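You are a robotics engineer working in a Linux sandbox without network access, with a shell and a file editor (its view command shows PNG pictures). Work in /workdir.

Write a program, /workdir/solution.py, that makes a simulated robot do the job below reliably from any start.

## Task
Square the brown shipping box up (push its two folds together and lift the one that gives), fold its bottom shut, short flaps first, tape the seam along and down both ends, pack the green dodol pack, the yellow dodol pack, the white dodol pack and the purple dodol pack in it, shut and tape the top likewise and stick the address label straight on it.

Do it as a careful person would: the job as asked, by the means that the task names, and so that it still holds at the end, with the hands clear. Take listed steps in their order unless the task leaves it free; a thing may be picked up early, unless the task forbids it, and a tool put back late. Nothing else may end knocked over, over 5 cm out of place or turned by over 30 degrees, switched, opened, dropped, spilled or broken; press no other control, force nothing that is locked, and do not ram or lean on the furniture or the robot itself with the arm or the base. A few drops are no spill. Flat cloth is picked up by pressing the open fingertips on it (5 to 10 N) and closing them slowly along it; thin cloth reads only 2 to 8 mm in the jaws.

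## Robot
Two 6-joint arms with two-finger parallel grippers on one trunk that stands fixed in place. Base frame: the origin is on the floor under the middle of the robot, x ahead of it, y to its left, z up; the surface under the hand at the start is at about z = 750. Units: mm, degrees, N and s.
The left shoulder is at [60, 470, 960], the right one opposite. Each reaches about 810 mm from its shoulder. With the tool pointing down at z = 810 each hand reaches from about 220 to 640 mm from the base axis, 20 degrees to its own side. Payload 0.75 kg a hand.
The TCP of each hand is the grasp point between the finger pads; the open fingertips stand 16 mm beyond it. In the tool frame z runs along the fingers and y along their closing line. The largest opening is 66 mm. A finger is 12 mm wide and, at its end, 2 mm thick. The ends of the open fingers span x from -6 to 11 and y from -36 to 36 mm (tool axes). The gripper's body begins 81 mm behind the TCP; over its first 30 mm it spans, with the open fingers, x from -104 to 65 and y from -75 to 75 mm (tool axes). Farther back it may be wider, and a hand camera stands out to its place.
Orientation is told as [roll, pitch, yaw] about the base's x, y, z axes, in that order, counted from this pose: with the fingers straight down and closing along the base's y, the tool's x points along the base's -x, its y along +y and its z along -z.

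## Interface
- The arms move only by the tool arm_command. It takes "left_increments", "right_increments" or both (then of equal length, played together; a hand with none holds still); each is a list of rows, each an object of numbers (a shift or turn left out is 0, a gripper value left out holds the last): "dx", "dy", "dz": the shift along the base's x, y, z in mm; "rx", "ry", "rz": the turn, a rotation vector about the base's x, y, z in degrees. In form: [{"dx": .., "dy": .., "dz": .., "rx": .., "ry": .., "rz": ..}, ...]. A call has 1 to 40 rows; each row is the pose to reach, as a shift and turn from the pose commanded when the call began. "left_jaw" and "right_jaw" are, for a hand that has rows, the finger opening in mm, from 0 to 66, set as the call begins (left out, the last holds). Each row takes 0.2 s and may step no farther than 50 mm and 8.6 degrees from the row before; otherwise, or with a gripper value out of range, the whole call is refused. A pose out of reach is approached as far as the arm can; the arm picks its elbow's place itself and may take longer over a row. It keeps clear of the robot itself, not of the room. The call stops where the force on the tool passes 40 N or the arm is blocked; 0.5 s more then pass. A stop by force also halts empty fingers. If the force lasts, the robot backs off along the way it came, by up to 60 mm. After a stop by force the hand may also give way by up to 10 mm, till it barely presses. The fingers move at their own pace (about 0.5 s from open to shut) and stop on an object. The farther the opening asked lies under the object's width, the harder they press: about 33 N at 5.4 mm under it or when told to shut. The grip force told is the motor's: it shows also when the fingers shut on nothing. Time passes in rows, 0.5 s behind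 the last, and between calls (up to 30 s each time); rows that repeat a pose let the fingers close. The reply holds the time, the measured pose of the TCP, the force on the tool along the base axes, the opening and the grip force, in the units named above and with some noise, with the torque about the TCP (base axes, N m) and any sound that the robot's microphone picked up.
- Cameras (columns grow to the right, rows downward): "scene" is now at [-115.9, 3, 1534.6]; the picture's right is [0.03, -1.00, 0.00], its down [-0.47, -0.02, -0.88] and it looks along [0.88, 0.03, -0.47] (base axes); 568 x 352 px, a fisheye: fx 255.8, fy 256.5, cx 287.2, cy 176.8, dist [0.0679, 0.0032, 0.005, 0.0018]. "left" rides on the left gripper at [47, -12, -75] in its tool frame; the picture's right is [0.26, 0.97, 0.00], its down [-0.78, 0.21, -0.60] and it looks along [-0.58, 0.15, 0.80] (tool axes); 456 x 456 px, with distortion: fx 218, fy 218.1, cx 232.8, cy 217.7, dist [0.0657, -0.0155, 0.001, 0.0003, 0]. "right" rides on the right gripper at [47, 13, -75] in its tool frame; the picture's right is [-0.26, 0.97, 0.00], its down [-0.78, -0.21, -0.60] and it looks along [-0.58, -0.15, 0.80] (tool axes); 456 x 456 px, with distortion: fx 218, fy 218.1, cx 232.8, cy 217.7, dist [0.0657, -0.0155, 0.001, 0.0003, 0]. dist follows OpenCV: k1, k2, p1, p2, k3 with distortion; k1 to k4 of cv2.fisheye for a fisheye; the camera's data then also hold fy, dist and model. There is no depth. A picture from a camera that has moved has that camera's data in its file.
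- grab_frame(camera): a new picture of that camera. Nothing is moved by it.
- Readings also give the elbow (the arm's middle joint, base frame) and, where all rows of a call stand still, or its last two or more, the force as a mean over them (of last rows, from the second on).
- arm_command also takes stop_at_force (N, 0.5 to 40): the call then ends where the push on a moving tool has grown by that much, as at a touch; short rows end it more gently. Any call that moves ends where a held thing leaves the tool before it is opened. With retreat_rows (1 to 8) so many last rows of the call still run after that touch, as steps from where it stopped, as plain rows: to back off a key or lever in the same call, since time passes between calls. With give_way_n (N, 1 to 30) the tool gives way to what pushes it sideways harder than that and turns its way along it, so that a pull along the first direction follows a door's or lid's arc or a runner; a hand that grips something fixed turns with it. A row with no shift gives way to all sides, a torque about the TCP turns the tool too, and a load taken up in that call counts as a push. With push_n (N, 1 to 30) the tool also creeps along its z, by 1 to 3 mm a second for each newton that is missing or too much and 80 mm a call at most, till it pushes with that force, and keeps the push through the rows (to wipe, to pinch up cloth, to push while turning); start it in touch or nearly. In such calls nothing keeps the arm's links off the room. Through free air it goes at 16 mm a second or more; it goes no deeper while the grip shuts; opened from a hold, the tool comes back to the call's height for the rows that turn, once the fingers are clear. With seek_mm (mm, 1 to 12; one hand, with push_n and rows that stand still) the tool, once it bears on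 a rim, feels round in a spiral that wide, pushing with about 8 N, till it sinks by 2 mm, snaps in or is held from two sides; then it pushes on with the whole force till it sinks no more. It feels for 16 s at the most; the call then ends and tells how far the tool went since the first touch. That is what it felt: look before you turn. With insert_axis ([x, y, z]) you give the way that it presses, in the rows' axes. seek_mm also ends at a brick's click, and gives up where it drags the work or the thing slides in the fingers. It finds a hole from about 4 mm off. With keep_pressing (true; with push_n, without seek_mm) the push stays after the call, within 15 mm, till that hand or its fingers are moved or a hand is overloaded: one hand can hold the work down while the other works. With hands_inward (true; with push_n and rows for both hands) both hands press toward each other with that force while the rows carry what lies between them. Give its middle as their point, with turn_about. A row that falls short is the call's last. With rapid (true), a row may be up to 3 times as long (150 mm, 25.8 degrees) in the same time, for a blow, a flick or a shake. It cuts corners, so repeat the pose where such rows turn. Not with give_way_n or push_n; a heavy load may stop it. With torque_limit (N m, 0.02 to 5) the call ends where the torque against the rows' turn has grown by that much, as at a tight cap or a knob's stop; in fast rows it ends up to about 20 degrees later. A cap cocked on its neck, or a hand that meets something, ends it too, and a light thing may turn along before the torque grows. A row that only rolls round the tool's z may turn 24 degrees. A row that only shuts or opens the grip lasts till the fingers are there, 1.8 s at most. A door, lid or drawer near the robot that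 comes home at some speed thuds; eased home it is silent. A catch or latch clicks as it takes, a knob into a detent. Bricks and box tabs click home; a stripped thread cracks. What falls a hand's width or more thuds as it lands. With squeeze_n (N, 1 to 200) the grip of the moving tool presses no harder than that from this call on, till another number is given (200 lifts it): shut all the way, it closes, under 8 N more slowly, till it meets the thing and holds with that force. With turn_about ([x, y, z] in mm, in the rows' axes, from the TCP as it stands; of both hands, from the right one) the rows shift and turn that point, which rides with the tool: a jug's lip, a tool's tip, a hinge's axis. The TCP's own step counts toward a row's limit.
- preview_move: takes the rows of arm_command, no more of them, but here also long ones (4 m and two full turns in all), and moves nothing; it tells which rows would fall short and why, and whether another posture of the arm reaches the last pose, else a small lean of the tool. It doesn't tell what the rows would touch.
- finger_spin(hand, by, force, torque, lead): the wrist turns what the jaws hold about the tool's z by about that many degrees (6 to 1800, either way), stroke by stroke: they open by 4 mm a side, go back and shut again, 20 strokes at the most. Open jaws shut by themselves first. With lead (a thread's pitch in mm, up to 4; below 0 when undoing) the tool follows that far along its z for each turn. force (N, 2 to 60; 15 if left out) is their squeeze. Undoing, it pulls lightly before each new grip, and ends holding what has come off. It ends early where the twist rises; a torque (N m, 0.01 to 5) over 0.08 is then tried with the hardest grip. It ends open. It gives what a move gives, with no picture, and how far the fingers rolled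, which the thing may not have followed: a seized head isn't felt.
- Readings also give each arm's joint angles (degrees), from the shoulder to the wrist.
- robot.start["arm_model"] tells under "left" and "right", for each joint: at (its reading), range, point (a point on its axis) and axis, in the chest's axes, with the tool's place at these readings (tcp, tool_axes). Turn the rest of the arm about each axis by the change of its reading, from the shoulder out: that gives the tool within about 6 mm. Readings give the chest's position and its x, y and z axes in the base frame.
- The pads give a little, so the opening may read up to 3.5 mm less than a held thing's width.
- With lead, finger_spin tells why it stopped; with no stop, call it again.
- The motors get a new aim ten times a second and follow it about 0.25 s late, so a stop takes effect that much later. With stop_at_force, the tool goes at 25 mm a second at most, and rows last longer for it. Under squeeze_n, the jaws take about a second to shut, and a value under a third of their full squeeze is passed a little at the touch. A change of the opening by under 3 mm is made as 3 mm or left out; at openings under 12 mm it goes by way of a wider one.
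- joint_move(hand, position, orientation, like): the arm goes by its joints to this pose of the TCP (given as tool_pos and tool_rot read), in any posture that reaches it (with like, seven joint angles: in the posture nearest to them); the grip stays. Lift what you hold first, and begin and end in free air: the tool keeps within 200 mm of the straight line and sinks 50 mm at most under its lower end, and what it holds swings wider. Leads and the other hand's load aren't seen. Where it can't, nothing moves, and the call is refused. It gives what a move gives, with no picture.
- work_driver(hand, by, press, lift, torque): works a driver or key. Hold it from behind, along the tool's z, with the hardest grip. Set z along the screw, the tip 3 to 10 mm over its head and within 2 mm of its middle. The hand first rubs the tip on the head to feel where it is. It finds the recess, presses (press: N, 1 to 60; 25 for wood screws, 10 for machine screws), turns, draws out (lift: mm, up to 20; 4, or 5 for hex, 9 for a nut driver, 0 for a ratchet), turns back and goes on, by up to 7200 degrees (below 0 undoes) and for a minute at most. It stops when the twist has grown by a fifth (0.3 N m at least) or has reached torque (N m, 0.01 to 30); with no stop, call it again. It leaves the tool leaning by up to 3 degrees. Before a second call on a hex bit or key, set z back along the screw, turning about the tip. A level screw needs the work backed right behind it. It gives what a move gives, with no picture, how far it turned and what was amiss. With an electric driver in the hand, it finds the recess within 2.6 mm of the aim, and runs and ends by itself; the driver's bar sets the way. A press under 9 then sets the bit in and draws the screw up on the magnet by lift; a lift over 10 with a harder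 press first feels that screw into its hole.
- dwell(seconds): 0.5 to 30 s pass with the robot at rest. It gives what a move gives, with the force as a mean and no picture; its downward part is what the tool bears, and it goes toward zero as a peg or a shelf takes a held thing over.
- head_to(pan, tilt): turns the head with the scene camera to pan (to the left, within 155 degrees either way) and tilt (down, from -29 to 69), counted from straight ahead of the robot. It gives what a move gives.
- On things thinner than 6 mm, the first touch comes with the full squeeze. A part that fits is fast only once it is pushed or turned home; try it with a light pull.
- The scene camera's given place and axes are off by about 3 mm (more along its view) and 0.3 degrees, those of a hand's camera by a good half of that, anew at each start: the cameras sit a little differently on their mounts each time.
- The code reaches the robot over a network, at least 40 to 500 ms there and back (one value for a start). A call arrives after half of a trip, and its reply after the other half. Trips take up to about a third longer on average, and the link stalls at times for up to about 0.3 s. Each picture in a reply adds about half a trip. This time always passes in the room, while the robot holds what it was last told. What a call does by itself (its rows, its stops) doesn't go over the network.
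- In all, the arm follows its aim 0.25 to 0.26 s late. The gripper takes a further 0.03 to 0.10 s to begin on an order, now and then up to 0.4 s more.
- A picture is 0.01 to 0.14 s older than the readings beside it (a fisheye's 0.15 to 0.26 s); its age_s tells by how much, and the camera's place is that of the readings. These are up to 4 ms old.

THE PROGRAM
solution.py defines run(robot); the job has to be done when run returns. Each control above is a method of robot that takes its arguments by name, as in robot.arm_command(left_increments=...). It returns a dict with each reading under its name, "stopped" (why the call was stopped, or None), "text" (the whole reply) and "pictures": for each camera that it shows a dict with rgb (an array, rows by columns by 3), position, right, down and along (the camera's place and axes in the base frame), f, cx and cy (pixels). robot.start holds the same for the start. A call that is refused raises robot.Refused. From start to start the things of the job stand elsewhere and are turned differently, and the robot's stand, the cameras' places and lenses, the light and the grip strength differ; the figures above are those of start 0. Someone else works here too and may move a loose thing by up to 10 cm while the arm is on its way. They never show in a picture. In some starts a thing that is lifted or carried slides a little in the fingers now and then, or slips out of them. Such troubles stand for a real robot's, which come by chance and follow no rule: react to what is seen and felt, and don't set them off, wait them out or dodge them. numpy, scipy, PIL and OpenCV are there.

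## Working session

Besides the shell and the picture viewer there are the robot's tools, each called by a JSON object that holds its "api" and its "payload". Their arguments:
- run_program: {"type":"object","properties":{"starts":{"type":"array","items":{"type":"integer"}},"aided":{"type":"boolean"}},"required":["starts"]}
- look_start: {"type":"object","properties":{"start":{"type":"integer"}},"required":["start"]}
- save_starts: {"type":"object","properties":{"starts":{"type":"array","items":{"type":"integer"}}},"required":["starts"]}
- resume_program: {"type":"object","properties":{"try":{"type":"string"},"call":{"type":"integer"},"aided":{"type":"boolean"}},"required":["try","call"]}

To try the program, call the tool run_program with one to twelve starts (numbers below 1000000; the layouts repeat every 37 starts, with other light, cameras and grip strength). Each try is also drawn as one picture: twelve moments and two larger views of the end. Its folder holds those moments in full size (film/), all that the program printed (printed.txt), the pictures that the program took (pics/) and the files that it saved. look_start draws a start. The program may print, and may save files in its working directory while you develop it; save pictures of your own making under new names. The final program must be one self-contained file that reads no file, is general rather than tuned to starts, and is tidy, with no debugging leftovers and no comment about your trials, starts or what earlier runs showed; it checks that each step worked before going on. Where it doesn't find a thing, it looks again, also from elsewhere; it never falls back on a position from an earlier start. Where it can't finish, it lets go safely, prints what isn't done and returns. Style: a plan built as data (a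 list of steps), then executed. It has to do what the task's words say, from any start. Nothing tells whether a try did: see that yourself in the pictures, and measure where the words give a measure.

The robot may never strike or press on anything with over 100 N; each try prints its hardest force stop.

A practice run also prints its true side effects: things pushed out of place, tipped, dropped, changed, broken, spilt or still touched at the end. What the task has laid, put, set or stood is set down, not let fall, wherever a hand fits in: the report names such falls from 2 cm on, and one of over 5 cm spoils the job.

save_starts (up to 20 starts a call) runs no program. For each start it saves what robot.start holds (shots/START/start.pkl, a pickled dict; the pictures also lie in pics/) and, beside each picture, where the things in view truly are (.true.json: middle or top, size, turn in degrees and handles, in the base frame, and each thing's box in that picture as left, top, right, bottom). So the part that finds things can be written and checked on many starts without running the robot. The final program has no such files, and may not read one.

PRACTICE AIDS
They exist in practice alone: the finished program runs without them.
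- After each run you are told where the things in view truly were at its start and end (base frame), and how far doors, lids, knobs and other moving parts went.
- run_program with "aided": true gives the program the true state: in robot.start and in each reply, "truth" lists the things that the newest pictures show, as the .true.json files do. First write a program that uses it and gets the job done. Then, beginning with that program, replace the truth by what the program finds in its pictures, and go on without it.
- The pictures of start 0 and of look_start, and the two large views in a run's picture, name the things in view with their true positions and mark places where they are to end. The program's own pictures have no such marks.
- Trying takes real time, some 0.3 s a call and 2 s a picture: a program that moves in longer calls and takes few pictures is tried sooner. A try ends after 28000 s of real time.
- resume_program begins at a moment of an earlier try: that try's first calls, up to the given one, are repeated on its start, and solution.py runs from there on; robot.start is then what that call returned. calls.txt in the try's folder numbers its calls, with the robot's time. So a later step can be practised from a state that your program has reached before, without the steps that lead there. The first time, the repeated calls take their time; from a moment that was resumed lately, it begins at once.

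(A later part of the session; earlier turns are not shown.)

```bash
cd /workdir; cat prog/80_steps.py
```

```text
# ---------------------------------------------------------------- the steps

def close_in(world, name, hand, grasp):
    """Brings the open fingers round a pack, and draws back if it is no longer where it was."""
    arm = world[hand]
    for by_feel in (False, False, True):
        paths = world.reach(name, lambda _: taking_pack(world.places[name], grasp), {hand: PACK_OPENING})
        for legs in (("come", "near"), ("grasp",)):
            world.play(paths, *legs, step=12)
            if gap(arm.T, arm.aim)[0] > 9 or not (by_feel or world.in_place(name, world.look(hand))):
                break
        else:
            return paths
        world.play(paths, "near", "come", step=12)
    raise Failed(f"cannot get the fingers round the {name} pack")


def take_pack(world, name, hand, grasp):
    world.rest(OTHER[hand])
    paths = close_in(world, name, hand, grasp)
    width = world.grip(hand, 0, squeeze=12)
    if np.abs(PACK_SIZE[1:] - 1 - width).min() > 4:
        raise Failed(f"the {name} pack is not square between the fingers")
    world[hand].hold(name, inv(grasp))
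    world.play(paths, "lift", step=12)
    if on_its_side(world[hand]):
        raise Failed(f"the {name} pack lies on its side")


def on_its_side(arm):
    return arm.width < PACK_SIZE[1:].mean()


def release_pack(world, paths):
    (hand,) = paths
    for leg, step in (("come", 15), ("enter", 15), ("put", 5)):
        if not world[hand].has_hold:
            raise Failed(f"the {world[hand].holds} pack has slipped")
        world.play(paths, leg, step=step)
    world.grip(hand, min(world[hand].width + 14.5, WIDE_OPEN))
    world[hand].hold(None)
    world.play(paths, "leave", step=20)


def put_pack(world, hand, place):
    arm, name = world[hand], world[hand].holds
    putting = tipping_pack if on_its_side(arm) else putting_pack
    paths = {hand: world.approach(hand, putting(place, inv(arm.in_hand)), but=name)}
    world.places[name] = place
    release_pack(world, paths)
    world.find(name, world.look(hand))


def slide(world, name, paths_for, opening):
    """Slides a thing under the fingertips of the hands in `paths_for`."""
    world.rest(*(hand for hand in SIDE if hand not in paths_for))
    paths = world.reach(name, lambda hand: paths_for[hand](world.place_of(name)), dict.fromkeys(paths_for, opening))
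    world.play(paths, "come")
    world.play(paths, "press", "draw", step=6, turn=2)
    world.play(paths, "leave", step=10)


def slide_pack(world, name, goal):
    paths_for = functools.partial(sliding, goal=goal, spots=[PACK_SIZE * UP], force=8)
    hand = world.handy(paths_for(world.places[name]), 15.0, name)
    slide(world, name, {hand: paths_for}, 15.0)
    world.places[name] = goal
    world.find(name, world.look(hand))


def slide_box(world, goal, paths_for):
    slide(world, "box", {hand: functools.partial(paths, goal=goal) for hand, paths in paths_for.items()}, WIDE_OPEN)
    world.box.place = goal
    world.rest(*SIDE)
    world.find_box()


def put_aside(world, names=PACK_COLOURS):
    """Takes packs from the bench to their waiting places."""
    grasps = [pack_grasp(tilt, ahead) for ahead in (0, -18, 18) for tilt in (10, 25, 40)]
    for _ in range(9):
        names = [name for name in names if world.places[name][2, 3] < DECK_Z - 1]
        if not names:
            return world.rest(*SIDE)
        move = plan_taking(world, names, grasps, lambda hand, grasp: putting_pack(waiting_place(world, hand), grasp))
        if move:
            take_pack(world, *move)
            put_pack(world, move[1], waiting_place(world, move[1]))
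        else:
            name = min(names, key=lambda name: world.places[name][0, 3])
            slide_pack(world, name, freer_place(world, name))
    raise Failed("the packs cannot be put aside")


def turn_box(world, goal):
    """Brings the open box to a place, unless it is there."""
    for _ in range(3):
        if alike(world.box.place, goal, 14, 4):
            return
        paths = world.reach("box", lambda _: turning(world.box, goal), {"right": PINCH_OPENING})
        carry_box(world, paths, world.box.but(place=goal))
    raise Failed("the box does not stay where it is put")


def carry_box(world, paths, result):
    """Carries the box by one flap."""
    world.box_may_be = [world.box, result]
    world.play(paths, "come", "grasp", step=12)
    if not 0.5 < world.grip("right", 0) < 8:
        raise Failed("the flap is not between the fingers")
    world.play(paths, "lift", step=8)
    world.play(paths, "carry", step=15, turn=5)
    world.play(paths, "put", step=6)
    world.box = result
    world.grip("right", PINCH_OPENING)
    world.play(paths, "leave", step=15)
    world.find_box(world.look("scene"))


def lay_out(world):
    """Brings the lying box to where it can be squared up; gives the shift that it needs meanwhile."""
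    for _ in range(7):
        if (shift := squaring_shift(world, world.box, 0)) is not None:
            return shift
        goal = next_place(world)
        if world.box.square < AGAPE:
            slide_box(world, goal, sliders(world, world.box.place, goal))
        else:
            paths = world.reach("box", lambda _: dragging(world.box, goal), {"right": PINCH_OPENING})
            carry_box(world, paths, world.box.but(place=goal))
    raise Failed("the box does not stay where it is put")


def loosen(world):
    for openings in LOOSENING_OPENINGS:
        if world.box.square < LOOSE:
            lay_out(world)
            paths = world.reach("box", lambda hand: loosening(world.box, hand, openings[hand], world.attempt), openings)
            world.box_may_be = [world.box.but(square=square) for square in (25, 42, 2)]
            world.play(paths, "come")
            world.play(paths, "push", step=4)
            if world["right"].opening > openings["right"] + 1.2:
                # The fold has got between the fingers, so the leading one is too high.
                world.play(paths, "off", step=8)
                continue
            world.play(paths, "lift", step=6)
            gave = norm(apply(world["left"].T, TIP) - apply(world["right"].T, TIP)) < LENGTH + WIDTH - 2
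            world.wait(8 if gave else 1)
            world.play(paths, *(["leave"] if gave else ["lower", "off"]), step=8)
            world.rest(*SIDE)
            world.find_box(like=world.box_may_be)
    if world.box.square < LOOSE:
        raise Failed("neither fold gives")


def square_up(world):
    for seconds in (30, 60, 90):
        if world.box.square > SQUARE:
            return
        shift = lay_out(world)
        paths = world.reach("box", lambda hand: squaring(world.box, shift, hand), SQUARING_OPENINGS)
        place = world.box.place @ pose(None, -shift * X)
        world.box_may_be = [Box("lying", place, square) for square in (90, 72, 52, 28, 2)]
        world.play(paths, "come")
        world.play(paths, "grip", step=5)
        world.play(paths, "lift", step=10)
        # A stop by force here means that the creases are at their end.
        with contextlib.suppress(Failed):
            world.play(paths, "overbend", step=8)
        world.wait(seconds)
        world.play(paths, "ease", step=10)
        world.play(paths, "leave", step=12)
        world.box = Box("lying", place)
        world.rest(*SIDE)
        world.find_box(like=world.box_may_be)
    if world.box.square <= SQUARE:
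        raise Failed("the box does not stay square")


def stand_up(world):
    goal = crosswise(world.station)
    if world.box.stance == "lying":
        paths = world.reach("box", lambda _: standing_up(world.box, goal), {"right": PINCH_OPENING})
        carry_box(world, paths, Box("bottom up", goal, 180 - world.box.square))


def fold_short_flaps(world):
    turn_box(world, crosswise(world.station))
    paths = world.reach("box", lambda hand: overbending(world.box, hand), dict.fromkeys(SIDE, OVERBENDING_OPENING))
    world.play(paths, "come")
    world.play(paths, "fold", step=8)
    down = world.arrived(19)
    world.wait(25)
    world.play(paths, "leave", step=12)
    if not down:
        raise Failed("the short flaps do not go down")
    world.box.flaps[[NEAR, FAR]] = 92
    world.find_box(world.look("scene"))


def straddle(world, paths):
    """With both long flaps down under the two hands, the left one takes them over."""
    left, right = ({hand: paths[hand]} for hand in SIDE)
    if not world.arrived(18):
        raise Failed("the long flaps do not go down")
    world.box.flaps[:] = 90
    world.play(right, "hold", step=5, turn=3)
    world.wait(15)
    world["left"].tip = vec(11, 34, 16)
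    world.play(left, "swing", step=4, turn=3)
    world["left"].tip = vec(11, 0, 16)
    world.play(left, "hold", step=4, turn=3)
    world.play(right, "leave", step=12)


def shut_long_flaps(world):
    if world.taped == world.box.stance:
        return
    if world.box.flaps[[LEFT, RIGHT]].max() < 20:
        turn_box(world, world.station)
    realign(world)
    paths = world.reach("box", lambda hand: shutting_long(world.box, hand), BOTH_OPEN)
    world.box_may_be = world.box.sprung((LEFT, RIGHT), (90, 55, 25, 0))
    world.play(paths, "come")
    world.play(paths, "fold", step=8)
    straddle(world, paths)


def realign(world):
    """Slides the standing box back to its station, if it has strayed and the hands can get at it."""
    def paths_for(hand):
        return realigning(world.box, world.station, hand)

    for _ in range(2):
        if not alike(world.box.place, world.station, 18, 5) and all(
                world[hand].best_path(paths_for(hand), hand_points(WIDE_OPEN), world.things("box") + world.bounds, 5)
                for hand in SIDE):
            paths = world.reach("box", paths_for, BOTH_OPEN)
            world.play(paths, "come", step=15)
            world.play(paths, "clasp", "slide", step=4, turn=2)
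            world.play(paths, "leave", step=12)
            world.box.place = world.station
            world.rest(*SIDE)
            world.find_box()


def shut_top(world):
    if world.taped == world.box.stance:
        return
    realign(world)
    if world.box.flaps[[LEFT, RIGHT]].min() > 35:
        return shut_long_flaps(world)
    short = world.reach("box", lambda hand: shutting_short(world.box, hand), SHORT_OPENINGS)
    left, right = ({hand: short[hand]} for hand in SIDE)
    world.play(short, "come")
    world.play(short, "fold", step=8)
    if not world.arrived(18):
        raise Failed("the short flaps do not go down")
    world.play(right, "span", "press", step=4)
    world.play(left, "leave", step=12)
    world.box.flaps[[NEAR, FAR]] = 90
    world.box_may_be = world.box.sprung((LEFT, RIGHT), (90, 55, 25, -10))
    paths = {}
    for hand in SIDE:
        paths.update(world.reach("box", lambda _: shutting_long(world.box, hand), {hand: WIDE_OPEN}))
        world.play({hand: paths[hand]}, "come")
        world.play({hand: paths[hand]}, "fold", step=8)
        if hand == "left":
            world.box.flaps[LEFT] = 90
            world.play(paths, "press")
            world.play(right, "leave", step=12)
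    straddle(world, paths)


def right_gun(world):
    """Topples and turns a gun that has fallen, till it lies so that it can be taken."""
    for _ in range(6):
        if world.shapes["gun"] is not GUN:
            paths = world.reach("gun", lambda _: toppling(world.shapes["gun"].at(world.places["gun"])), {"right": 0.0})
            world.play(paths, "come", step=15)
            world.play(paths, "push", step=3)
        elif world.guns_place is None or world["right"].best_path(
                taking_gun(world.places["gun"]), hand_points(GUN_OPENING), world.things("gun") + world.bounds, 1):
            return
        else:
            paths = world.reach("gun", lambda _: swivelling(world.places["gun"], world.guns_place),
                                {"right": GUN_OPENING})
            world.play(paths, "come", "grasp", step=10)
            world.grip("right", 0, squeeze=15)
            world.play(paths, "slide", step=8, turn=4)
            world.grip("right", GUN_OPENING)
        world.play(paths, "leave", step=15)
        world.rest("right")
        world.find("gun", like=GUN_STANCES)
    raise Failed("the gun does not lie so that it can be taken")


def take_gun(world):
    right_gun(world)
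    arm = world["right"]
    last = world.places["gun"]
    paths = world.reach("gun", lambda _: taking_gun(world.places["gun"]), {"right": GUN_OPENING})
    # Where someone else has put the gun is its place from then on.
    if world.guns_place is None or (gap(last, world.places["gun"])[0] > 25 and not world.attempt):
        world.guns_place = world.places["gun"]
    world.play(paths, "come", "grasp", step=10)
    if not 18 < world.grip("right", 0) < 26:
        raise Failed("the gun's handle is not between the fingers")
    arm.hold("gun", GUN_SETTLED)
    world.play(paths, "lift", step=8)


def put_gun_back(world):
    arm = world["right"]
    world.places["gun"] = world.guns_place
    paths = {"right": world.approach("right", putting_gun(world.places["gun"], arm.in_hand), but="gun")}
    world.play(paths, "come", "lower", step=12)
    world.play(paths, "put", step=4)
    world.grip("right", GUN_OPENING)
    arm.hold(None)
    world.play(paths, "leave", step=12)
    world.find("gun", world.look("right"))


def return_gun(world):
    """Sees to it that the gun lies in its place, also after a fall."""
    for _ in range(3):
        if world["right"].holds:
            put_gun_back(world)
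        if world.shapes["gun"] is GUN and np.less(gap(world.places["gun"], world.guns_place), (30, 18)).all():
            return
        take_gun(world)
    raise Failed("the gun does not stay in its place")


def roller_depth(world):
    """How far the roller is below the lid. A push on it pries the fingers apart, and the gun sinks in the grip."""
    arm = world["right"]
    return ROLLER_PER_PRYING * (arm.opening - GUN_HANDLE) - apply(inv(world.box.lid) @ arm.T, arm.tip)[2]


def tape(world):
    """Tapes the seam while the left hand holds the flaps down. The tape rips off the roll as it sticks."""
    if world.taped == world.box.stance:
        return
    arm = world["right"]

    def paths(hold=None):
        right = taping(world.box, arm.in_hand)
        return dict({"left": bracing(left["left"][hold][-1], right)} if hold else {}, right=right)

    take_gun(world)
    world.find_box(world.look("scene"))
    left = {"left": holding_seam(world.box)}
    world.approach("right", [paths()["right"]])
    world.find_in_hand("right", world.look("scene"), world.look("right"))
    arm.tip = apply(arm.in_hand, ROLLER)
    rips = world.sounds.count("rip")
    world.play(paths(), "come", step=20, turn=5)
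    world.play(paths("hold"), "touch", step=4)
    rips = max(rips + 1, world.sounds.count("rip"))
    begun = any(world.sounds.count("rip") > rips for _ in world.listening(paths("hold"), "start"))
    world.play(paths("hold"), "up", "begin", step=5, turn=3)
    world.play(left, "leave", step=12)
    world.follow_box()
    world.play(paths(), "along", step=5, turn=3)
    world.play(left, "steady", step=8)
    world.follow_box()
    world.play(paths("steady"), "over", step=4, turn=3)
    for heard in world.listening(paths("steady"), "down"):
        if (ended := "rip" in heard and roller_depth(world) > 33) or roller_depth(world) > 55:
            break
    for heard in world.listening(paths("steady"), "cut"):
        if "snap" in heard:
            break
    world.play(paths("steady"), "off", step=4, turn=3)
    if begun and ended:
        world.taped = world.box.stance
    world.play(paths(), "leave", step=15)
    world.play(left, "free", step=15)


def check_tape(world):
    world.rest(*SIDE)
    view = world.look("scene")
    lid = world.find_box(view, like=world.box.sprung((LEFT, RIGHT), (90, 55))).lid
    heard, world.taped = world.taped == world.box.stance, None
    if not heard:
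        raise Failed("the tape was not heard to stick down both ends")
    if world.box.flaps.min() < 70 or not tape_shows(view, lid, np.outer(np.linspace(-103, 103, 12), X)):
        raise Failed("the seam is not taped all along")
    world.box.flaps[:] = 90
    for wall, hand in ((NEAR, "left"), (FAR, "right")):
        leg = OUTWARD[wall] * (LENGTH / 2 + BOARD) - np.outer((14, 32, 52), UP)
        if wall == FAR or not tape_shows(view, lid, leg):
            if not tape_shows(world.look_at(hand, apply(lid, leg[1]), 180, lid[:3, :3] @ OUTWARD[wall]), lid, leg):
                raise Failed("the tape does not go down both ends")
    world.rest(*SIDE)


def turn_over(world):
    if world.box.stance == "upright":
        return
    goal = landing(world.station)
    world.box_may_be = [world.box, Box("upright", goal)]
    paths = world.reach("box", lambda hand: flipping(world.box, goal, hand), BOTH_OPEN)
    world.play(paths, "come", step=20)
    world.play(paths, "clasp", step=4)
    world.play(paths, "lift", step=10)
    world.play(paths, "rise", step=15, turn=4)
    world.play(paths, "roll", turn=5)
    world.play(paths, "lower", step=15, turn=4)
    world.play(paths, "put", step=5)
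    world.box = Box("upright", goal)
    world.play(paths, "leave", step=10)
    world.find_box(world.look("scene"))


def open_wide(world):
    turn_box(world, world.station)
    paths = world.reach("box", lambda hand: flaring(world.box, hand), BOTH_OPEN)
    world.play(paths, "come", "enter", step=15)
    world.play(paths, "bend", step=6)
    world.wait(8)
    world.play(paths, "leave", step=12)
    world.box.flaps = FLARED.copy()
    world.rest(*SIDE)
    world.find_box()


def pack(world, name):
    def plan():
        return plan_taking(world, [name], [pack_grasp(*SLOTS[name][2:])],
                           lambda _, grasp: packing(world.box, name, grasp))

    if not plan():
        put_aside(world, [name])
    if not (move := plan()):
        raise Failed(f"no hand can bring the {name} pack into the box")
    hand = move[1]
    take_pack(world, *move)
    paths = world.reach("box", lambda _: packing(world.box, name, inv(world[hand].in_hand)), {hand: None})
    release_pack(world, paths)
    if share_of(world.look(hand), name, apply(slot_place(world.box, name), PACK_TOP)) < 0.2:
        raise Failed(f"the {name} pack is not in its place in the box")
    del world.places[name]


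def take_label(world):
    """Peels the label off the feeder, unless that is done."""
    world.rest(*SIDE)
    view = world.look("scene")
    world.find_box(view)
    world.find("feeder", view)
    if share_of(view, "white", apply(world.places["feeder"] @ LABEL_ON_FEEDER, LABEL_POINTS)) < 0.3:
        return
    for arm in world.arms.values():
        arm.hold(None)
    world.shapes["feeder"] = SHAPES["feeder"]
    for _ in range(4):
        if plan := plan_labelling(world, world.box, 0):
            break
        goal = labelling_place(world)
        slide_box(world, goal, sliders(world, world.box.place, goal))
    else:
        raise Failed("the box does not stay where it is put")
    hand, grasp = plan
    paths = world.reach("feeder", lambda _: [taking_label(world.places["feeder"], grasp)], {hand: LABEL_OPENING})
    world.play(paths, "come", "grasp", step=8)
    world.grip(hand, 0)
    world[hand].hold("label", inv(grasp) @ LABEL_DROOP)
    world.shapes["feeder"] = FEEDER
    world.play(paths, "peel", step=5, turn=3)


def lay_label(world):
    """The hand that holds the label lays it on the lid, and lets go while the other one presses it on."""
    for hand in [hand for hand in SIDE if world[hand].holds == "label"]:
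        arm, helper = world[hand], OTHER[hand]

        def paths(_):
            return [laying_label(world.box, LABEL_DROOP @ inv(arm.in_hand))]

        world.reach("box", paths, {hand: None})
        view = world.look_at(helper, apply(arm.T, TIP + 30 * UP), 230)
        world.find_in_hand(hand, world.look("scene"), view)
        world.find_box(world.look("scene"), view)
        laying = {hand: world.approach(hand, paths(hand))}
        world.play(laying, "come", step=10)
        world.play(laying, "lay", step=4)
        arm.hold(None)
        dabs = dabbing(world.box.lid @ LABEL_SPOT, LABEL_DABS[:1])
        pressing = {helper: world.approach(helper, dabs, DAB_OPENING, also=arm.solids().grown(6))}
        world.play(pressing, "come", "press", step=5)
        world.play(laying, "ease", jaws={hand: 12}, hold=3)
        world.play(laying, "leave", step=3)
        world.play(laying, "away", step=15)
        world.play(pressing, "leave", step=10)


def find_label(world):
    """Where the label lies on the lid, in the lid's frame."""
    world.rest(*SIDE)
    views = [world.look("scene")]
    lid = world.find_box(*views).lid
    hand = min(SIDE, key=lambda hand: norm(world[hand].shoulder - lid[:3, 3]))
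    views.append(world.look_at(hand, apply(lid, LABEL_SPOT[:3, 3]), 240))
    numbers, counts = fit_edges(views, lambda p: LABEL.at(lid @ slid(raised(LABEL_SPOT, 0.5), p)), np.zeros(3),
                                (15, 15, 10), world.things(), (16, 8, 4, 2))
    if counts[:, 1].sum() < max(10, 0.3 * counts[:, 0].sum()):
        raise Failed("the label is not on the lid")
    return slid(LABEL_SPOT, numbers)


def press_label(world):
    spot = find_label(world)
    hand = world.handy(dabbing(world.box.lid @ spot, LABEL_DABS), DAB_OPENING, "box")
    world.rest(OTHER[hand])
    paths = world.reach("box", lambda _: dabbing(world.box.lid @ spot, LABEL_DABS), {hand: DAB_OPENING})
    world.play(paths, "come", "dab", step=6)
    world.play(paths, "leave", step=15)
    askew = yaw_of(find_label(world))
    world.rest(*SIDE)
    if abs(askew) > 6:
        print(f"The label sticks {askew:.0f} degrees askew.")


def put_down(world, hand):
    """Empties a hand: what it still holds goes back; what it has lost is sought below it."""
    arm, name = world[hand], world[hand].holds
    if name == "label":
        return
    if name and arm.has_hold:
        return put_gun_back(world) if name == "gun" else put_pack(world, hand, waiting_place(world, hand))
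    if name:
        x, y = arm.held.at(arm.T).middles[0, :2]
        world.places[name] = level(x, y, DECK_Z if x < DECK_EDGE else BENCH_Z, 0)
    arm.hold(None)
    if arm.pinches:
        world.grip(hand, min(max(arm.opening + 15, PINCH_OPENING), WIDE_OPEN))


def let_go(world):
    """Frees the hands and takes them out of the way."""
    for hand in SIDE:
        world.swing(hand, world[hand].q)
    for hand in sorted(SIDE, key=lambda h: not world[h].holds):
        put_down(world, hand)
        world.rest(hand)


def take_stock(world):
    """After a mishap: looks where the things are and what has become of the box."""
    let_go(world)
    if world.station is not None:
        view = world.look("scene")
        world.find_box(view, like=[world.box] + world.box_may_be)
        for name in list(world.places):
            world.find(name, view, like=GUN_STANCES if name == "gun" else ())
```

```bash
cd /workdir; cat prog/70_room.py prog/90_run.py prog/50_world.py
```

```text
# ---------------------------------------------------------------- making room on the bench

# Places for the box at which both hands can do all their work.
STATIONS = [level(x, y, BENCH_Z, -26) for x, y in ((385, -40), (370, -45), (370, -60), (355, -65), (355, -90))]
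FLARED = vec(-20, 0, -20, 0)
PACK_OPENING, PINCH_OPENING, GUN_OPENING, LABEL_OPENING, DAB_OPENING = 61.0, 40.0, 46.0, 24.0, 36.0
SQUARING_OPENINGS, SHORT_OPENINGS = {"left": 0.0, "right": WIDE_OPEN}, {"left": 30.0, "right": WIDE_OPEN}
LOOSENING_OPENINGS = [{"left": 0.0, "right": opening} for opening in (11.0, 7.0, 14.0, 4.0)]
LOOSE, AGAPE, SQUARE = 9.0, 40.0, 86.5
BOTH_OPEN = dict.fromkeys(SIDE, WIDE_OPEN)


def crosswise(station):
    """Where the box stands with a short flap toward each hand."""
    return level(station[0, 3] - 10, station[1, 3] - 30, BENCH_Z, -90)


def landing(station):
    return level(station[0, 3], station[1, 3] - 45, BENCH_Z, -120)


def swept(points, places):
    """The points near the bench that something passes on its way through these places."""
    cloud = np.concatenate([apply(T, points) for T in along(places, 20, 8)])
    return np.unique(np.round(cloud[cloud[:, 2] < BENCH_Z + 110] / 6) * 6, axis=0)


def box_zone(box, *places):
    return swept(box.shape().points(20), places)


def station_zone(station):
    """What the box and the hands pass, near the bench, from the box's standing up till it is packed."""
    box = Box("bottom up", station)
    return np.concatenate([box_zone(box, crosswise(station), station),
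                           box_zone(Box("upright", station), landing(station), station)]
                          + [swept(hand_points(WIDE_OPEN), whole(flipping(box, landing(station), hand)[0]))
                             for hand in SIDE])


def choose_station(world):
    """Picks the first station at which the box, the hands and the gun keep clear of the feeder and the gun's place."""
    gun = GUN.at(inv(GUN_GRASP)).points()
    for station in STATIONS:
        box = Box("upright", station, flaps=FLARED)
        zone = np.concatenate([station_zone(station), swept(gun, whole(taping(box, inv(GUN_GRASP))))]
                              + [swept(hand_points(WIDE_OPEN), whole(shutting_long(box, hand)[0])) for hand in SIDE])
        if world.things("box", *PACK_COLOURS).clearance(zone) > 22:
            world.station = station
            return
    raise Failed("there is no room on the bench to stand the box up")


def squaring_shift(world, box, spare):
    """How far the lying box has to go left while it is squared up; None where the hands lack room or reach."""
    fixed = world.things("box")

    def possible(hand, paths_for, opening, obstacles=fixed):
        farther = box.but(place=world[hand].farther(box.place, spare))
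        return (any(world[hand].courses(whole(path), 4) for path in paths_for(farther))
                and world[hand].best_path(paths_for(box), hand_points(opening), obstacles, 5 + spare))

    if box.square < LOOSE and not all(possible(hand, lambda b: loosening(b, hand, opening), opening)
                                      for hand, opening in LOOSENING_OPENINGS[0].items()):
        return None
    for shift in range(0, 126, 25):
        squared = Box("lying", box.place @ pose(None, -shift * X))
        if (fixed.clearance(box_zone(squared.but(square=50), box.place, squared.place)) > 5 + spare
                and all(possible(hand, lambda b: squaring(b, shift, hand), opening)
                        for hand, opening in SQUARING_OPENINGS.items())
                and world["right"].best_path(standing_up(squared, crosswise(world.station)),
                                             hand_points(PINCH_OPENING), world.bounds, 10 + spare)):
            return shift
    return None


def sliders(world, place, goal):
    """The paths of the hand, or for a turn of both hands, that can slide the box from place to goal; or None."""
    spots, force, rise = [(x, 0, 11) for x in (-50, 50, -120, 120)], 11, WIDTH * sin(min(world.box.square, AGAPE) - 2)
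    if world.box.stance != "lying":
        spots, force, rise = [(x, 0, world.box.lid[2, 3] - BENCH_Z) for x in (0, -30)], 16, 0.0
    choices = [{hand: functools.partial(sliding, spots=spots, force=force, rise=rise)} for hand in ("right", "left")]
    if abs(wrap(yaw_of(goal) - yaw_of(place))) > 1:
        choices = [{hand: functools.partial(steering, hand=hand, rise=rise) for hand in SIDE}]
    obstacles = world.things("box") + world.bounds
    return next((choice for choice in choices if all(
        world[hand].best_path(paths(place, goal), hand_points(WIDE_OPEN), obstacles, 10)
        for hand, paths in choice.items())), None)


def next_place(world):
    """Where to slide the lying box next, on its way to a place at which it can be squared up."""
    here, fixed, outline = world.box.place, world.things("box"), world.box.shape().points(30)

    def room(*places):
        return fixed.clearance(np.concatenate([apply(place, outline) for place in places]))

    def fits(place, margin):
        points = apply(place, outline)
        return (place[0, 3] > world.near_edge + 95 and room(place) > margin
                and world.bare_round(points[points[:, 0] > world.near_edge + 10]).min() > 0)

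    def passable(A, B):
        return room(*along([A, B], 25, 5)) > min(6, room(A) - 2) and sliders(world, A, B)

    def straightened(place):
        return level(*place[:3, 3], -90)

    goals = sorted((level(x, y, BENCH_Z, yaw_of(here)) for x in range(375, 481, 15) for y in range(-300, 41, 20)),
                   key=lambda goal: gap(here, goal)[0])
    # A slide is never exact, so a place with room and reach to spare is better.
    for spare in (12, 6, 2):
        for goal in goals:
            if (fits(goal, 4 + spare) and squaring_shift(world, world.box.but(place=goal), spare) is not None
                    and passable(here, goal)):
                return goal
        if gap(here, straightened(here))[1] > 7:
            if passable(here, straightened(here)):
                return straightened(here)
            for goal in goals:
                farther = shifted(goal, vec(spare, -spare, 0))
                if (fits(goal, 4 + spare) and all(passable(T, straightened(T)) for T in (goal, farther))
                        and passable(here, goal)):
                    return goal
    raise Failed("the hands cannot get at the folds of the box")


def waiting_place(world, hand):
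    """A free place on the robot's deck, where a pack can wait while the box needs the bench."""
    for y, x in itertools.product((80, 210), (60, -40)):
        place = level(x, y * SIDE[hand], DECK_Z, -90 * SIDE[hand])
        if world.things().clearance(SHAPES["white"].at(place).points()) > 20:
            return place
    raise Failed("there is no room to put a pack aside")


def plan_taking(world, names, grasps, goal_paths):
    """A pack, a hand and a grasp with which it can be taken and then brought along `goal_paths`; or None."""
    for needed, hand, grasp, name in itertools.product((8, 4), SIDE, grasps, names):
        arm, place, obstacles = world[hand], world.places[name], world.things(name) + world.bounds
        if (any(arm.courses(whole(path)) for path in taking_pack(arm.farther(place, 7), grasp))
                and arm.best_path(taking_pack(place, grasp), hand_points(PACK_OPENING), obstacles, needed)
                and any(arm.courses(whole(path), 6) for path in goal_paths(hand, grasp))):
            return name, hand, grasp
    return None


def freer_place(world, name):
    """A place nearby, with more room round it, to which a pack can be drawn."""
    place, others, points = world.places[name], world.things(name), SHAPES[name].points()
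    goals = [shifted(place, 55 * lean(bearing, 90)) for bearing in (180, 155, 205, 130, 230)]
    goals = [goal for goal in goals if world.bare_round(apply(goal, points)).min() > 10]
    if not goals:
        raise Failed(f"no hand can take the {name} pack")
    return max(goals, key=lambda goal: others.clearance(apply(goal, points), 40))


def plan_labelling(world, box, spare):
    """The hand and the grasp with which the label can be taken and laid on this box; or None."""
    feeder, fixed, points = world.places["feeder"], world.things("box"), hand_points(LABEL_OPENING)
    for slant, hand, side in itertools.product((0, -20, 20, -35, 35), SIDE, (1, -1)):
        arm, helper, grasp = world[hand], world[OTHER[hand]], label_grasp(slant, side)
        laying = laying_label(box, grasp)
        if (arm.best_path([taking_label(feeder, grasp)], points, box.solids() + world.bounds, 8 + spare)
                and arm.courses(whole(laying), 9) and arm.best_path([laying], points, fixed + world.bounds, 8 + spare)
                and helper.best_path(dabbing(box.lid @ LABEL_SPOT, LABEL_DABS[:1]), hand_points(DAB_OPENING),
                                     fixed + hand_solids(LABEL_OPENING).at(laying["ease"][0]), 12)):
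            return hand, grasp
    return None


def labelling_place(world):
    """The nearest place for the shut box at which the label can be brought onto it."""
    here, fixed, outline = world.box.place, world.things("box"), world.box.shape().points(40)
    goals = [shifted(here, (x, y, 0)) for x in range(-40, 41, 20) for y in range(-200, 201, 20)]
    for goal in sorted(goals, key=lambda goal: gap(here, goal)[0]):
        way = np.concatenate([apply(place, outline) for place in along([blend(here, goal, 0.3), goal])])
        if (fixed.clearance(way) > 20 and world.bare_round(apply(goal, outline)).min() > 0
                and plan_labelling(world, world.box.but(place=goal), 10) and sliders(world, here, goal)):
            return goal
    raise Failed("neither hand can bring the label onto the box")


# ---------------------------------------------------------------- the plan

# Each step is a task and its actions. A step that goes wrong is begun anew, from what the cameras then show.
PLAN = [
    ("find the things", survey),
    ("measure the arms' errors", calibrate, choose_station),
    ("put the packs aside", put_aside),
    ("square the box up", loosen, square_up),
    ("stand the box bottom up", stand_up),
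    ("fold the bottom's short flaps", fold_short_flaps),
    ("shut and tape the bottom", shut_long_flaps, tape, return_gun, check_tape),
    ("turn the box over", turn_over),
    ("open the top wide", open_wide),
    *[(f"pack the {name} pack", functools.partial(pack, name=name)) for name in PACK_COLOURS],
    ("shut and tape the top", shut_top, tape, return_gun, check_tape),
    ("lay the label on the lid", take_label, lay_label),
    ("press the label down", press_label),
]
ATTEMPTS = 8


def carry_out(world, task, actions):
    """Tries a step till it has worked; tells whether it has."""
    world.box_may_be = []
    for attempt in range(ATTEMPTS):
        try:
            world.attempt = attempt
            if attempt:
                take_stock(world)
            for action in actions:
                action(world)
            return True
        except Failed as trouble:
            print(f"Trying to {task}: {trouble}.")
    return False


def run(robot):
    world = World(robot)
    for number, (task, *actions) in enumerate(PLAN):
        if not carry_out(world, task, actions):
            with contextlib.suppress(Failed):
                let_go(world)
            print("Not done:", "; ".join(task for task, *_ in PLAN[number:]))
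            return
    print("The box is packed, taped and labelled.")
# ---------------------------------------------------------------- what the robot knows of the bench

WHOLE_BENCH, WHOLE_DECK, BENCH_DEPTH = (vec(490, -150, BENCH_Z), 560.0), (vec(0, 0, DECK_Z), 360.0), 460.0
MAP_PITCH = 3.0
BENCH_MAP = np.stack(np.meshgrid(np.arange(180, 740, MAP_PITCH), np.arange(-750, 500, MAP_PITCH), BENCH_Z,
                                 indexing="ij"), -1)[:, :, 0]
HEAD = {"pan": -12, "tilt": 52}
YAWS = dict({colour: np.arange(0, 180, 15) for colour in PACK_COLOURS},
            feeder=np.arange(-60, 61, 12), gun=np.arange(-180, 180, 12))


class World(Body):
    """The robot with its cameras, and where it last saw the things."""

    def __init__(self, robot):
        super().__init__(robot)
        start = {camera: View(picture) for camera, picture in robot.start["pictures"].items()}
        self.gains = {camera: view.gains for camera, view in start.items()}
        self.in_tool = {hand: inv(self[hand].read_T) @ start[hand].T for hand in SIDE}
        self.head_mount = np.eye(4)
        self.box, self.box_may_be, self.places, self.shapes, self.guns_place = None, [], {}, dict(SHAPES), None
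        self.attempt, self.taped = 0, None
        self.near_edge, self.bare, self.bench, self.walls, self.station = None, None, BENCH, STAND, None

    @property
    def room(self):
        return self.walls + self.bench

    @property
    def bounds(self):
        """The room for work in which the fingertips may touch the bench."""
        return self.walls + BENCH.grown(-12)

    def look(self, camera):
        view = View(self.robot.grab_frame(camera=camera)["pictures"][camera], self.gains[camera])
        self.gains[camera], view.camera, view.given = view.gains, camera, view.T
        if camera in SIDE:
            view.read_q = self[camera].solve_reading(view.given @ inv(self.in_tool[camera]), self[camera].read_q)
        self.place_camera(view)
        view.hidden = (view.covered(self["left"].solids() + self["right"].solids()) > 0.1).astype(np.float32)
        return view

    def place_camera(self, view):
        if view.camera in SIDE:
            arm = self[view.camera]
            view.T = arm.tool(view.read_q + arm.offsets) @ self.in_tool[arm.hand] @ arm.mount
        else:
            view.T = view.given @ self.head_mount

    def things(self, *but):
        """The solids of all things that stand on the bench, but for the named ones."""
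        solids = self.box.solids() if self.box and "box" not in but else NOTHING
        for name, place in self.places.items():
            if name not in but + (self["left"].holds, self["right"].holds):
                solids = solids + self.shapes[name].at(place)
        return solids

    def go_to(self, hand, goal):
        arm, other = self[hand], self[OTHER[hand]]
        if arm.clearance([goal], arm.points(), other.solids()) < 6:
            if other.push.any() or other.holds:
                raise Failed("the hands are in each other's way")
            self.rest(other.hand)
        self.travel(hand, goal, self.things() + self.room)

    def rest(self, *hands):
        for hand in hands:
            if np.abs(self[hand].aim_q - REST).max() > 5:
                self.go_to(hand, REST)

    def viewpoint(self, hand, target, distance, side=None):
        """The nearest posture from which a hand's camera looks down on a point; from that side, if one is given."""
        arm, found = self[hand], []
        tilts, side = ((25, 40, 55), arm.shoulder - target) if side is None else ((42, 52, 32), side)
        obstacles = self.things() + self.room + self[OTHER[hand]].solids()
        for tilt, aside, roll in itertools.product(tilts, (0, -25, 25, -50, 50), (0, 60, -60, 120, -120, 180)):
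            eye = target + lean(atan(side[1], side[0]) + aside, 180 - tilt) * distance
            for q in arm.postures(camera_pose(arm, eye, target, roll)):
                if joint_margin(q) > 6 and arm.clearance([q], arm.points(), obstacles) > 26:
                    found.append((15 * tilts.index(tilt) + abs(aside) / 2 + np.abs(q - arm.q).sum() / 8, q))
        if not found:
            raise Failed(f"the {hand} camera cannot get a view of {target.round()}")
        return min(found, key=lambda pair: pair[0])[1]

    def look_at(self, hand, *where):
        self.go_to(hand, self.viewpoint(hand, *where))
        return self.look(hand)

    def viewings(self, near, views):
        """The given pictures; then one with the free arms out of the way; then one from a hand."""
        yield views or [self.look("scene")]
        free = [hand for hand in SIDE if not self[hand].push.any()]
        self.rest(*free)
        yield [self.look("scene")]
        for hand in sorted(free, key=lambda h: norm(self[h].shoulder - near))[:1]:
            yield [self.look_at(hand, near, 380)]

    def seek(self, name, guesses, views):
        """Finds a thing near its last place, else anywhere. A guess is a shape, its looseness, last place and yaws.

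        Gives the number of the guess that fits best, the place and the changes of its creases.
        """
        last = guesses[0][2]
        anywhere = [WHOLE_BENCH] + [WHOLE_DECK] * (name in PACK_COLOURS)
        areas = anywhere if last is None else [None]
        for views in self.viewings(WHOLE_BENCH[0] if last is None else last[:3, 3], views):
            for area in areas:
                found = [locate(views, shaped, loose, area or (place[:3, 3], 130.0), yaws, self.things(name), self.room)
                         for shaped, loose, place, yaws in guesses]
                best = int(np.argmax([score for score, *_ in found]))
                if found[best][0]:
                    return best, *found[best][1:]
            areas = [None] * (last is not None) + anywhere
        raise Failed(f"cannot find the {name}")

    def find(self, name, *views, like=()):
        """Finds a thing in its last shape, or in one of the given ones."""
        shapes = list(like) or [self.shapes[name]]
        guesses = [(lambda _, shape=shape: shape, np.zeros(0), self.places.get(name), YAWS[name]) for shape in shapes]
        best, self.places[name], _ = self.seek(name, guesses, views)
        self.shapes[name] = shapes[best]

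    def in_place(self, name, view):
        """Whether a pack, flat or on its side, still lies where it was last seen."""
        place, known = self.places[name], view.covered(self.things(name))
        found = [option for stance in (np.eye(4), ON_ITS_SIDE)
                 for option in search(view, SHAPES[name].at(stance), place[:3, 3], 60,
                                      yaw_of(place) + np.arange(-40, 41, 8), known, self.room)]
        score, T = max(found, key=lambda option: option[0], default=(0, place))
        off = inv(place) @ T
        return score > 0.35 and (np.abs([*off[:2, 3], wrap(yaw_of(off), 180)]) < (20, 12, 12)).all()

    def find_box(self, *views, like=()):
        """Finds the box as it was last, or like one of the given ones, and measures its loose creases."""
        boxes = list(like) or [self.box]
        guesses = [(lambda change, box=box: box.bent(change).shape(), box.looseness, box.place,
                    np.arange(-45, 46, 9) + (-90 if box.place is None else yaw_of(box.place))) for box in boxes]
        best, place, change = self.seek("box", guesses, views)
        self.box = boxes[best].bent(change).but(place=place)
        return self.box

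    def find_in_hand(self, hand, *views):
        """Measures how a held thing has slid and pivoted between the fingers."""
        arm, found = self[hand], []
        for doubt, guess in ((0, np.zeros(6)), (0.05, vec(0, -8, 0, 0, 0, 6)), (0.05, vec(0, 8, 0, 0, 0, -6))):
            numbers, counts = fit_edges(views, lambda p: arm.held.at(arm.T @ small_move(p)), guess,
                                        (1.5, 8, 1.5, 5, 1, 5), self.things() + self.room, (12, 8, 4, 2))
            found.append((counts[:, 1].sum() / max(counts[:, 0].sum(), 30) - doubt, numbers))
        fit, numbers = max(found, key=lambda option: option[0])
        if fit < 0.3:
            raise Failed(f"cannot see how the {arm.holds} lies in the hand")
        arm.hold(arm.holds, small_move(numbers) @ arm.in_hand)

    def follow_box(self):
        """Measures how far the box has shifted under the held gun, if enough of it shows."""
        arm, box = self["right"], self.box

        def model(p):
            return arm.held.at(arm.T @ small_move(p[:6])) + box.shape().at(slid(box.place, p[6:]))

        numbers, counts = fit_edges([self.look("scene"), self.look("right")], model, np.zeros(9),
                                    (4, 6, 4, 3, 2, 3, 5, 5, 2), self.things("box") + self.room, (12, 8, 4, 2))
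        if (counts[:, 1] >= np.maximum(0.3 * counts[:, 0], (20, 0))).all():
            box.place = slid(box.place, numbers[6:])

    def handy(self, paths, opening, name):
        """A hand that has room and reach for one of these paths."""
        for needed, hand in itertools.product((15, 4), ("right", "left")):
            if self[hand].best_path(paths, hand_points(opening), self.things(name) + self.bounds, needed):
                return hand
        raise Failed(f"neither hand has room and reach at the {name}")

    def approach(self, hand, paths, opening=None, but="box", also=NOTHING):
        """Takes a hand to the start of the best path, unless it is near there, and gives that path."""
        arm = self[hand]
        points = hand_points(arm.opening if opening is None else opening)
        found = arm.best_path(paths, points, self.things(but) + self.bounds + also, 1)
        if not found:
            raise Failed(f"the {hand} hand has no room or no reach at the {but}")
        path, q = found
        if opening is not None and abs(arm.opening - opening) > 2:
            self.grip(hand, opening)
        if gap(arm.aim, arm.tool(q))[0] > 18 or np.abs(q - arm.aim_q).max() > 25:
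            self.go_to(hand, q)
        return path

    def place_of(self, name):
        return self.box.place if name == "box" else self.places[name]

    def reach(self, name, paths_for, openings):
        """Approaches a thing with one or both hands and looks again from there, till it is where it was last seen."""
        stayed = False
        for _ in range(7):
            paths = {hand: self.approach(hand, paths_for(hand), opening, name) for hand, opening in openings.items()}
            if stayed:
                return paths
            before, views = self.place_of(name), [self.look(hand) for hand in openings]
            if name == "box":
                self.find_box(self.look("scene"), *views)
            else:
                self.find(name, *views)
            stayed = alike(before, self.place_of(name), 8, 4)
        raise Failed(f"cannot keep track of the {name}")

    def find_bench(self, view):
        """Maps where the bench is bare, or bears one of the known things, and finds its near edge."""
        known = cv2.dilate(view.covered(self.things()), np.ones((5, 5)))
        blue, known = (sample(image, view.project(BENCH_MAP)) > 0.5 for image in (view.likeness("bench"), known))
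        if blue.mean() < 0.1:
            raise Failed("cannot see the bench")
        x, y = BENCH_MAP[..., 0], BENCH_MAP[..., 1]
        self.near_edge, left_edge = x[blue.mean(1) > 0.25].min(), y[:, blue.mean(0) > 0.2].max()
        bare = cv2.medianBlur(np.uint8(blue | known), 5) * (x > self.near_edge) * (y < left_edge)
        self.bare = cv2.distanceTransform(bare, cv2.DIST_L2, 5) * MAP_PITCH
        self.bench = block("bench", (self.near_edge, -1500, 700), (1200, left_edge, BENCH_Z))
        self.walls = STAND + block("wall", (self.near_edge + BENCH_DEPTH, -1500, 700), (1200, 900, 1100))

    def bare_round(self, points):
        """How far round each point the bench is free of unknown things."""
        return sample(self.bare, (points - BENCH_MAP[0, 0])[..., 1::-1] / MAP_PITCH)


def survey(world):
    """Takes the arms out of the way and finds all things."""
    world.call("head_to", **HEAD)
    for hand in SIDE:
        world.swing(hand, world[hand].q)
        world.travel(hand, REST, world.room + block("unknown", (220, -900, 700), (800, 600, 840)))
    view = world.look("scene")
    world.find_bench(view)
    world.find_box(view, like=[Box("lying", None, square=2.0)])
    for name in ("feeder", "gun", "green", "purple", "yellow", "white"):
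        world.find(name, view)


def calibration_postures(world, arm, count):
    """Postures as unlike each other as can be from which a hand's camera sees the flat box."""
    rng, found, target = np.random.default_rng(1), [], world.box.place[:3, 3]
    obstacles, points = world.things() + world.room, hand_points(WIDE_OPEN)
    for _ in range(1500):
        eye = rng.uniform((200, -120, 950), (600, 420, 1200)) * (1, SIDE[arm.hand], 1)
        if 290 < norm(eye - target) < 600 and unit(eye - target)[2] > 0.5:
            found += [q for q in arm.postures(camera_pose(arm, eye, target, rng.uniform(-180, 180)))[:1]
                      if joint_margin(q) > 8 and q[4] > 20 and abs(q[3]) < 110
                      and arm.clearance([q], points, obstacles) > 55]
    chosen = found[:1]
    while 0 < len(chosen) < count:
        chosen.append(max(found, key=lambda q: min(norm((q - c) * (2, 2, 2, 1, 1.5, 0.5)) for c in chosen)))
    return sorted(chosen, key=lambda q: q[5])


def fit_calibration(world, views):
    """Fits the arms' errors, the cameras' mounts and the things' places to the outlines in all pictures."""
    shapes = [world.box.shape()] + [world.shapes[name] for name in world.places]
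    places = [world.box.place] + list(world.places.values())
    arm_spread = [1, 1, 1, 1.5, 1.5, 1.5] + [2.5] * 3 + [0.17, 0.17, 0.17, 1.7, 1.7, 3.5]
    spread = np.r_[0.3, 0.3, 0.3, 3, 3, 6, arm_spread * 2, [10, 10, 2] * len(places)]

    def cameras(numbers):
        world.head_mount = small_move(numbers[:6])
        for arm, own in zip(world.arms.values(), numbers[6:36].reshape(2, -1)):
            arm.adjust(own[:6], own[6:9], small_move(own[9:]))
        for view in views:
            world.place_camera(view)

    def moved(numbers):
        return [slid(place, own) for place, own in zip(places, numbers[36:].reshape(-1, 3))]

    def model(numbers):
        return sum((shape.at(place) for shape, place in zip(shapes, moved(numbers))), NOTHING)

    numbers, _ = fit_edges(views, lambda p: shapes[0].at(moved(p)[0]), np.zeros(39), spread[:39],
                           world.things("box") + world.bench, (40, 20, 10, 5), cameras)
    numbers, counts = fit_edges(views, model, np.zeros(len(spread)), spread, world.bench, (6, 3, 1.5), cameras,
                                np.r_[numbers, np.tile(numbers[36:], len(places) - 1)])
    world.box.place, *others = moved(numbers)
    world.places = dict(zip(world.places, others))
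    return counts[:, 1] / np.maximum(counts[:, 0], 1)


def calibrate(world):
    """Measures how far the arms and cameras truly lie from their readings."""
    world.rest(*SIDE)
    views = [world.look("scene")]
    world.find_box(*views)
    for hand in SIDE:
        for q in calibration_postures(world, world[hand], 8):
            world.go_to(hand, q)
            views.append(world.look(hand))
        world.rest(hand)
    views.append(world.look("scene"))
    fits = fit_calibration(world, views)
    if np.sort(fits)[2] < 0.5 or min(fits[0], fits[-1]) < 0.6:
        raise Failed("the pictures of the flat box do not agree")
    world.find_bench(views[-1])
```

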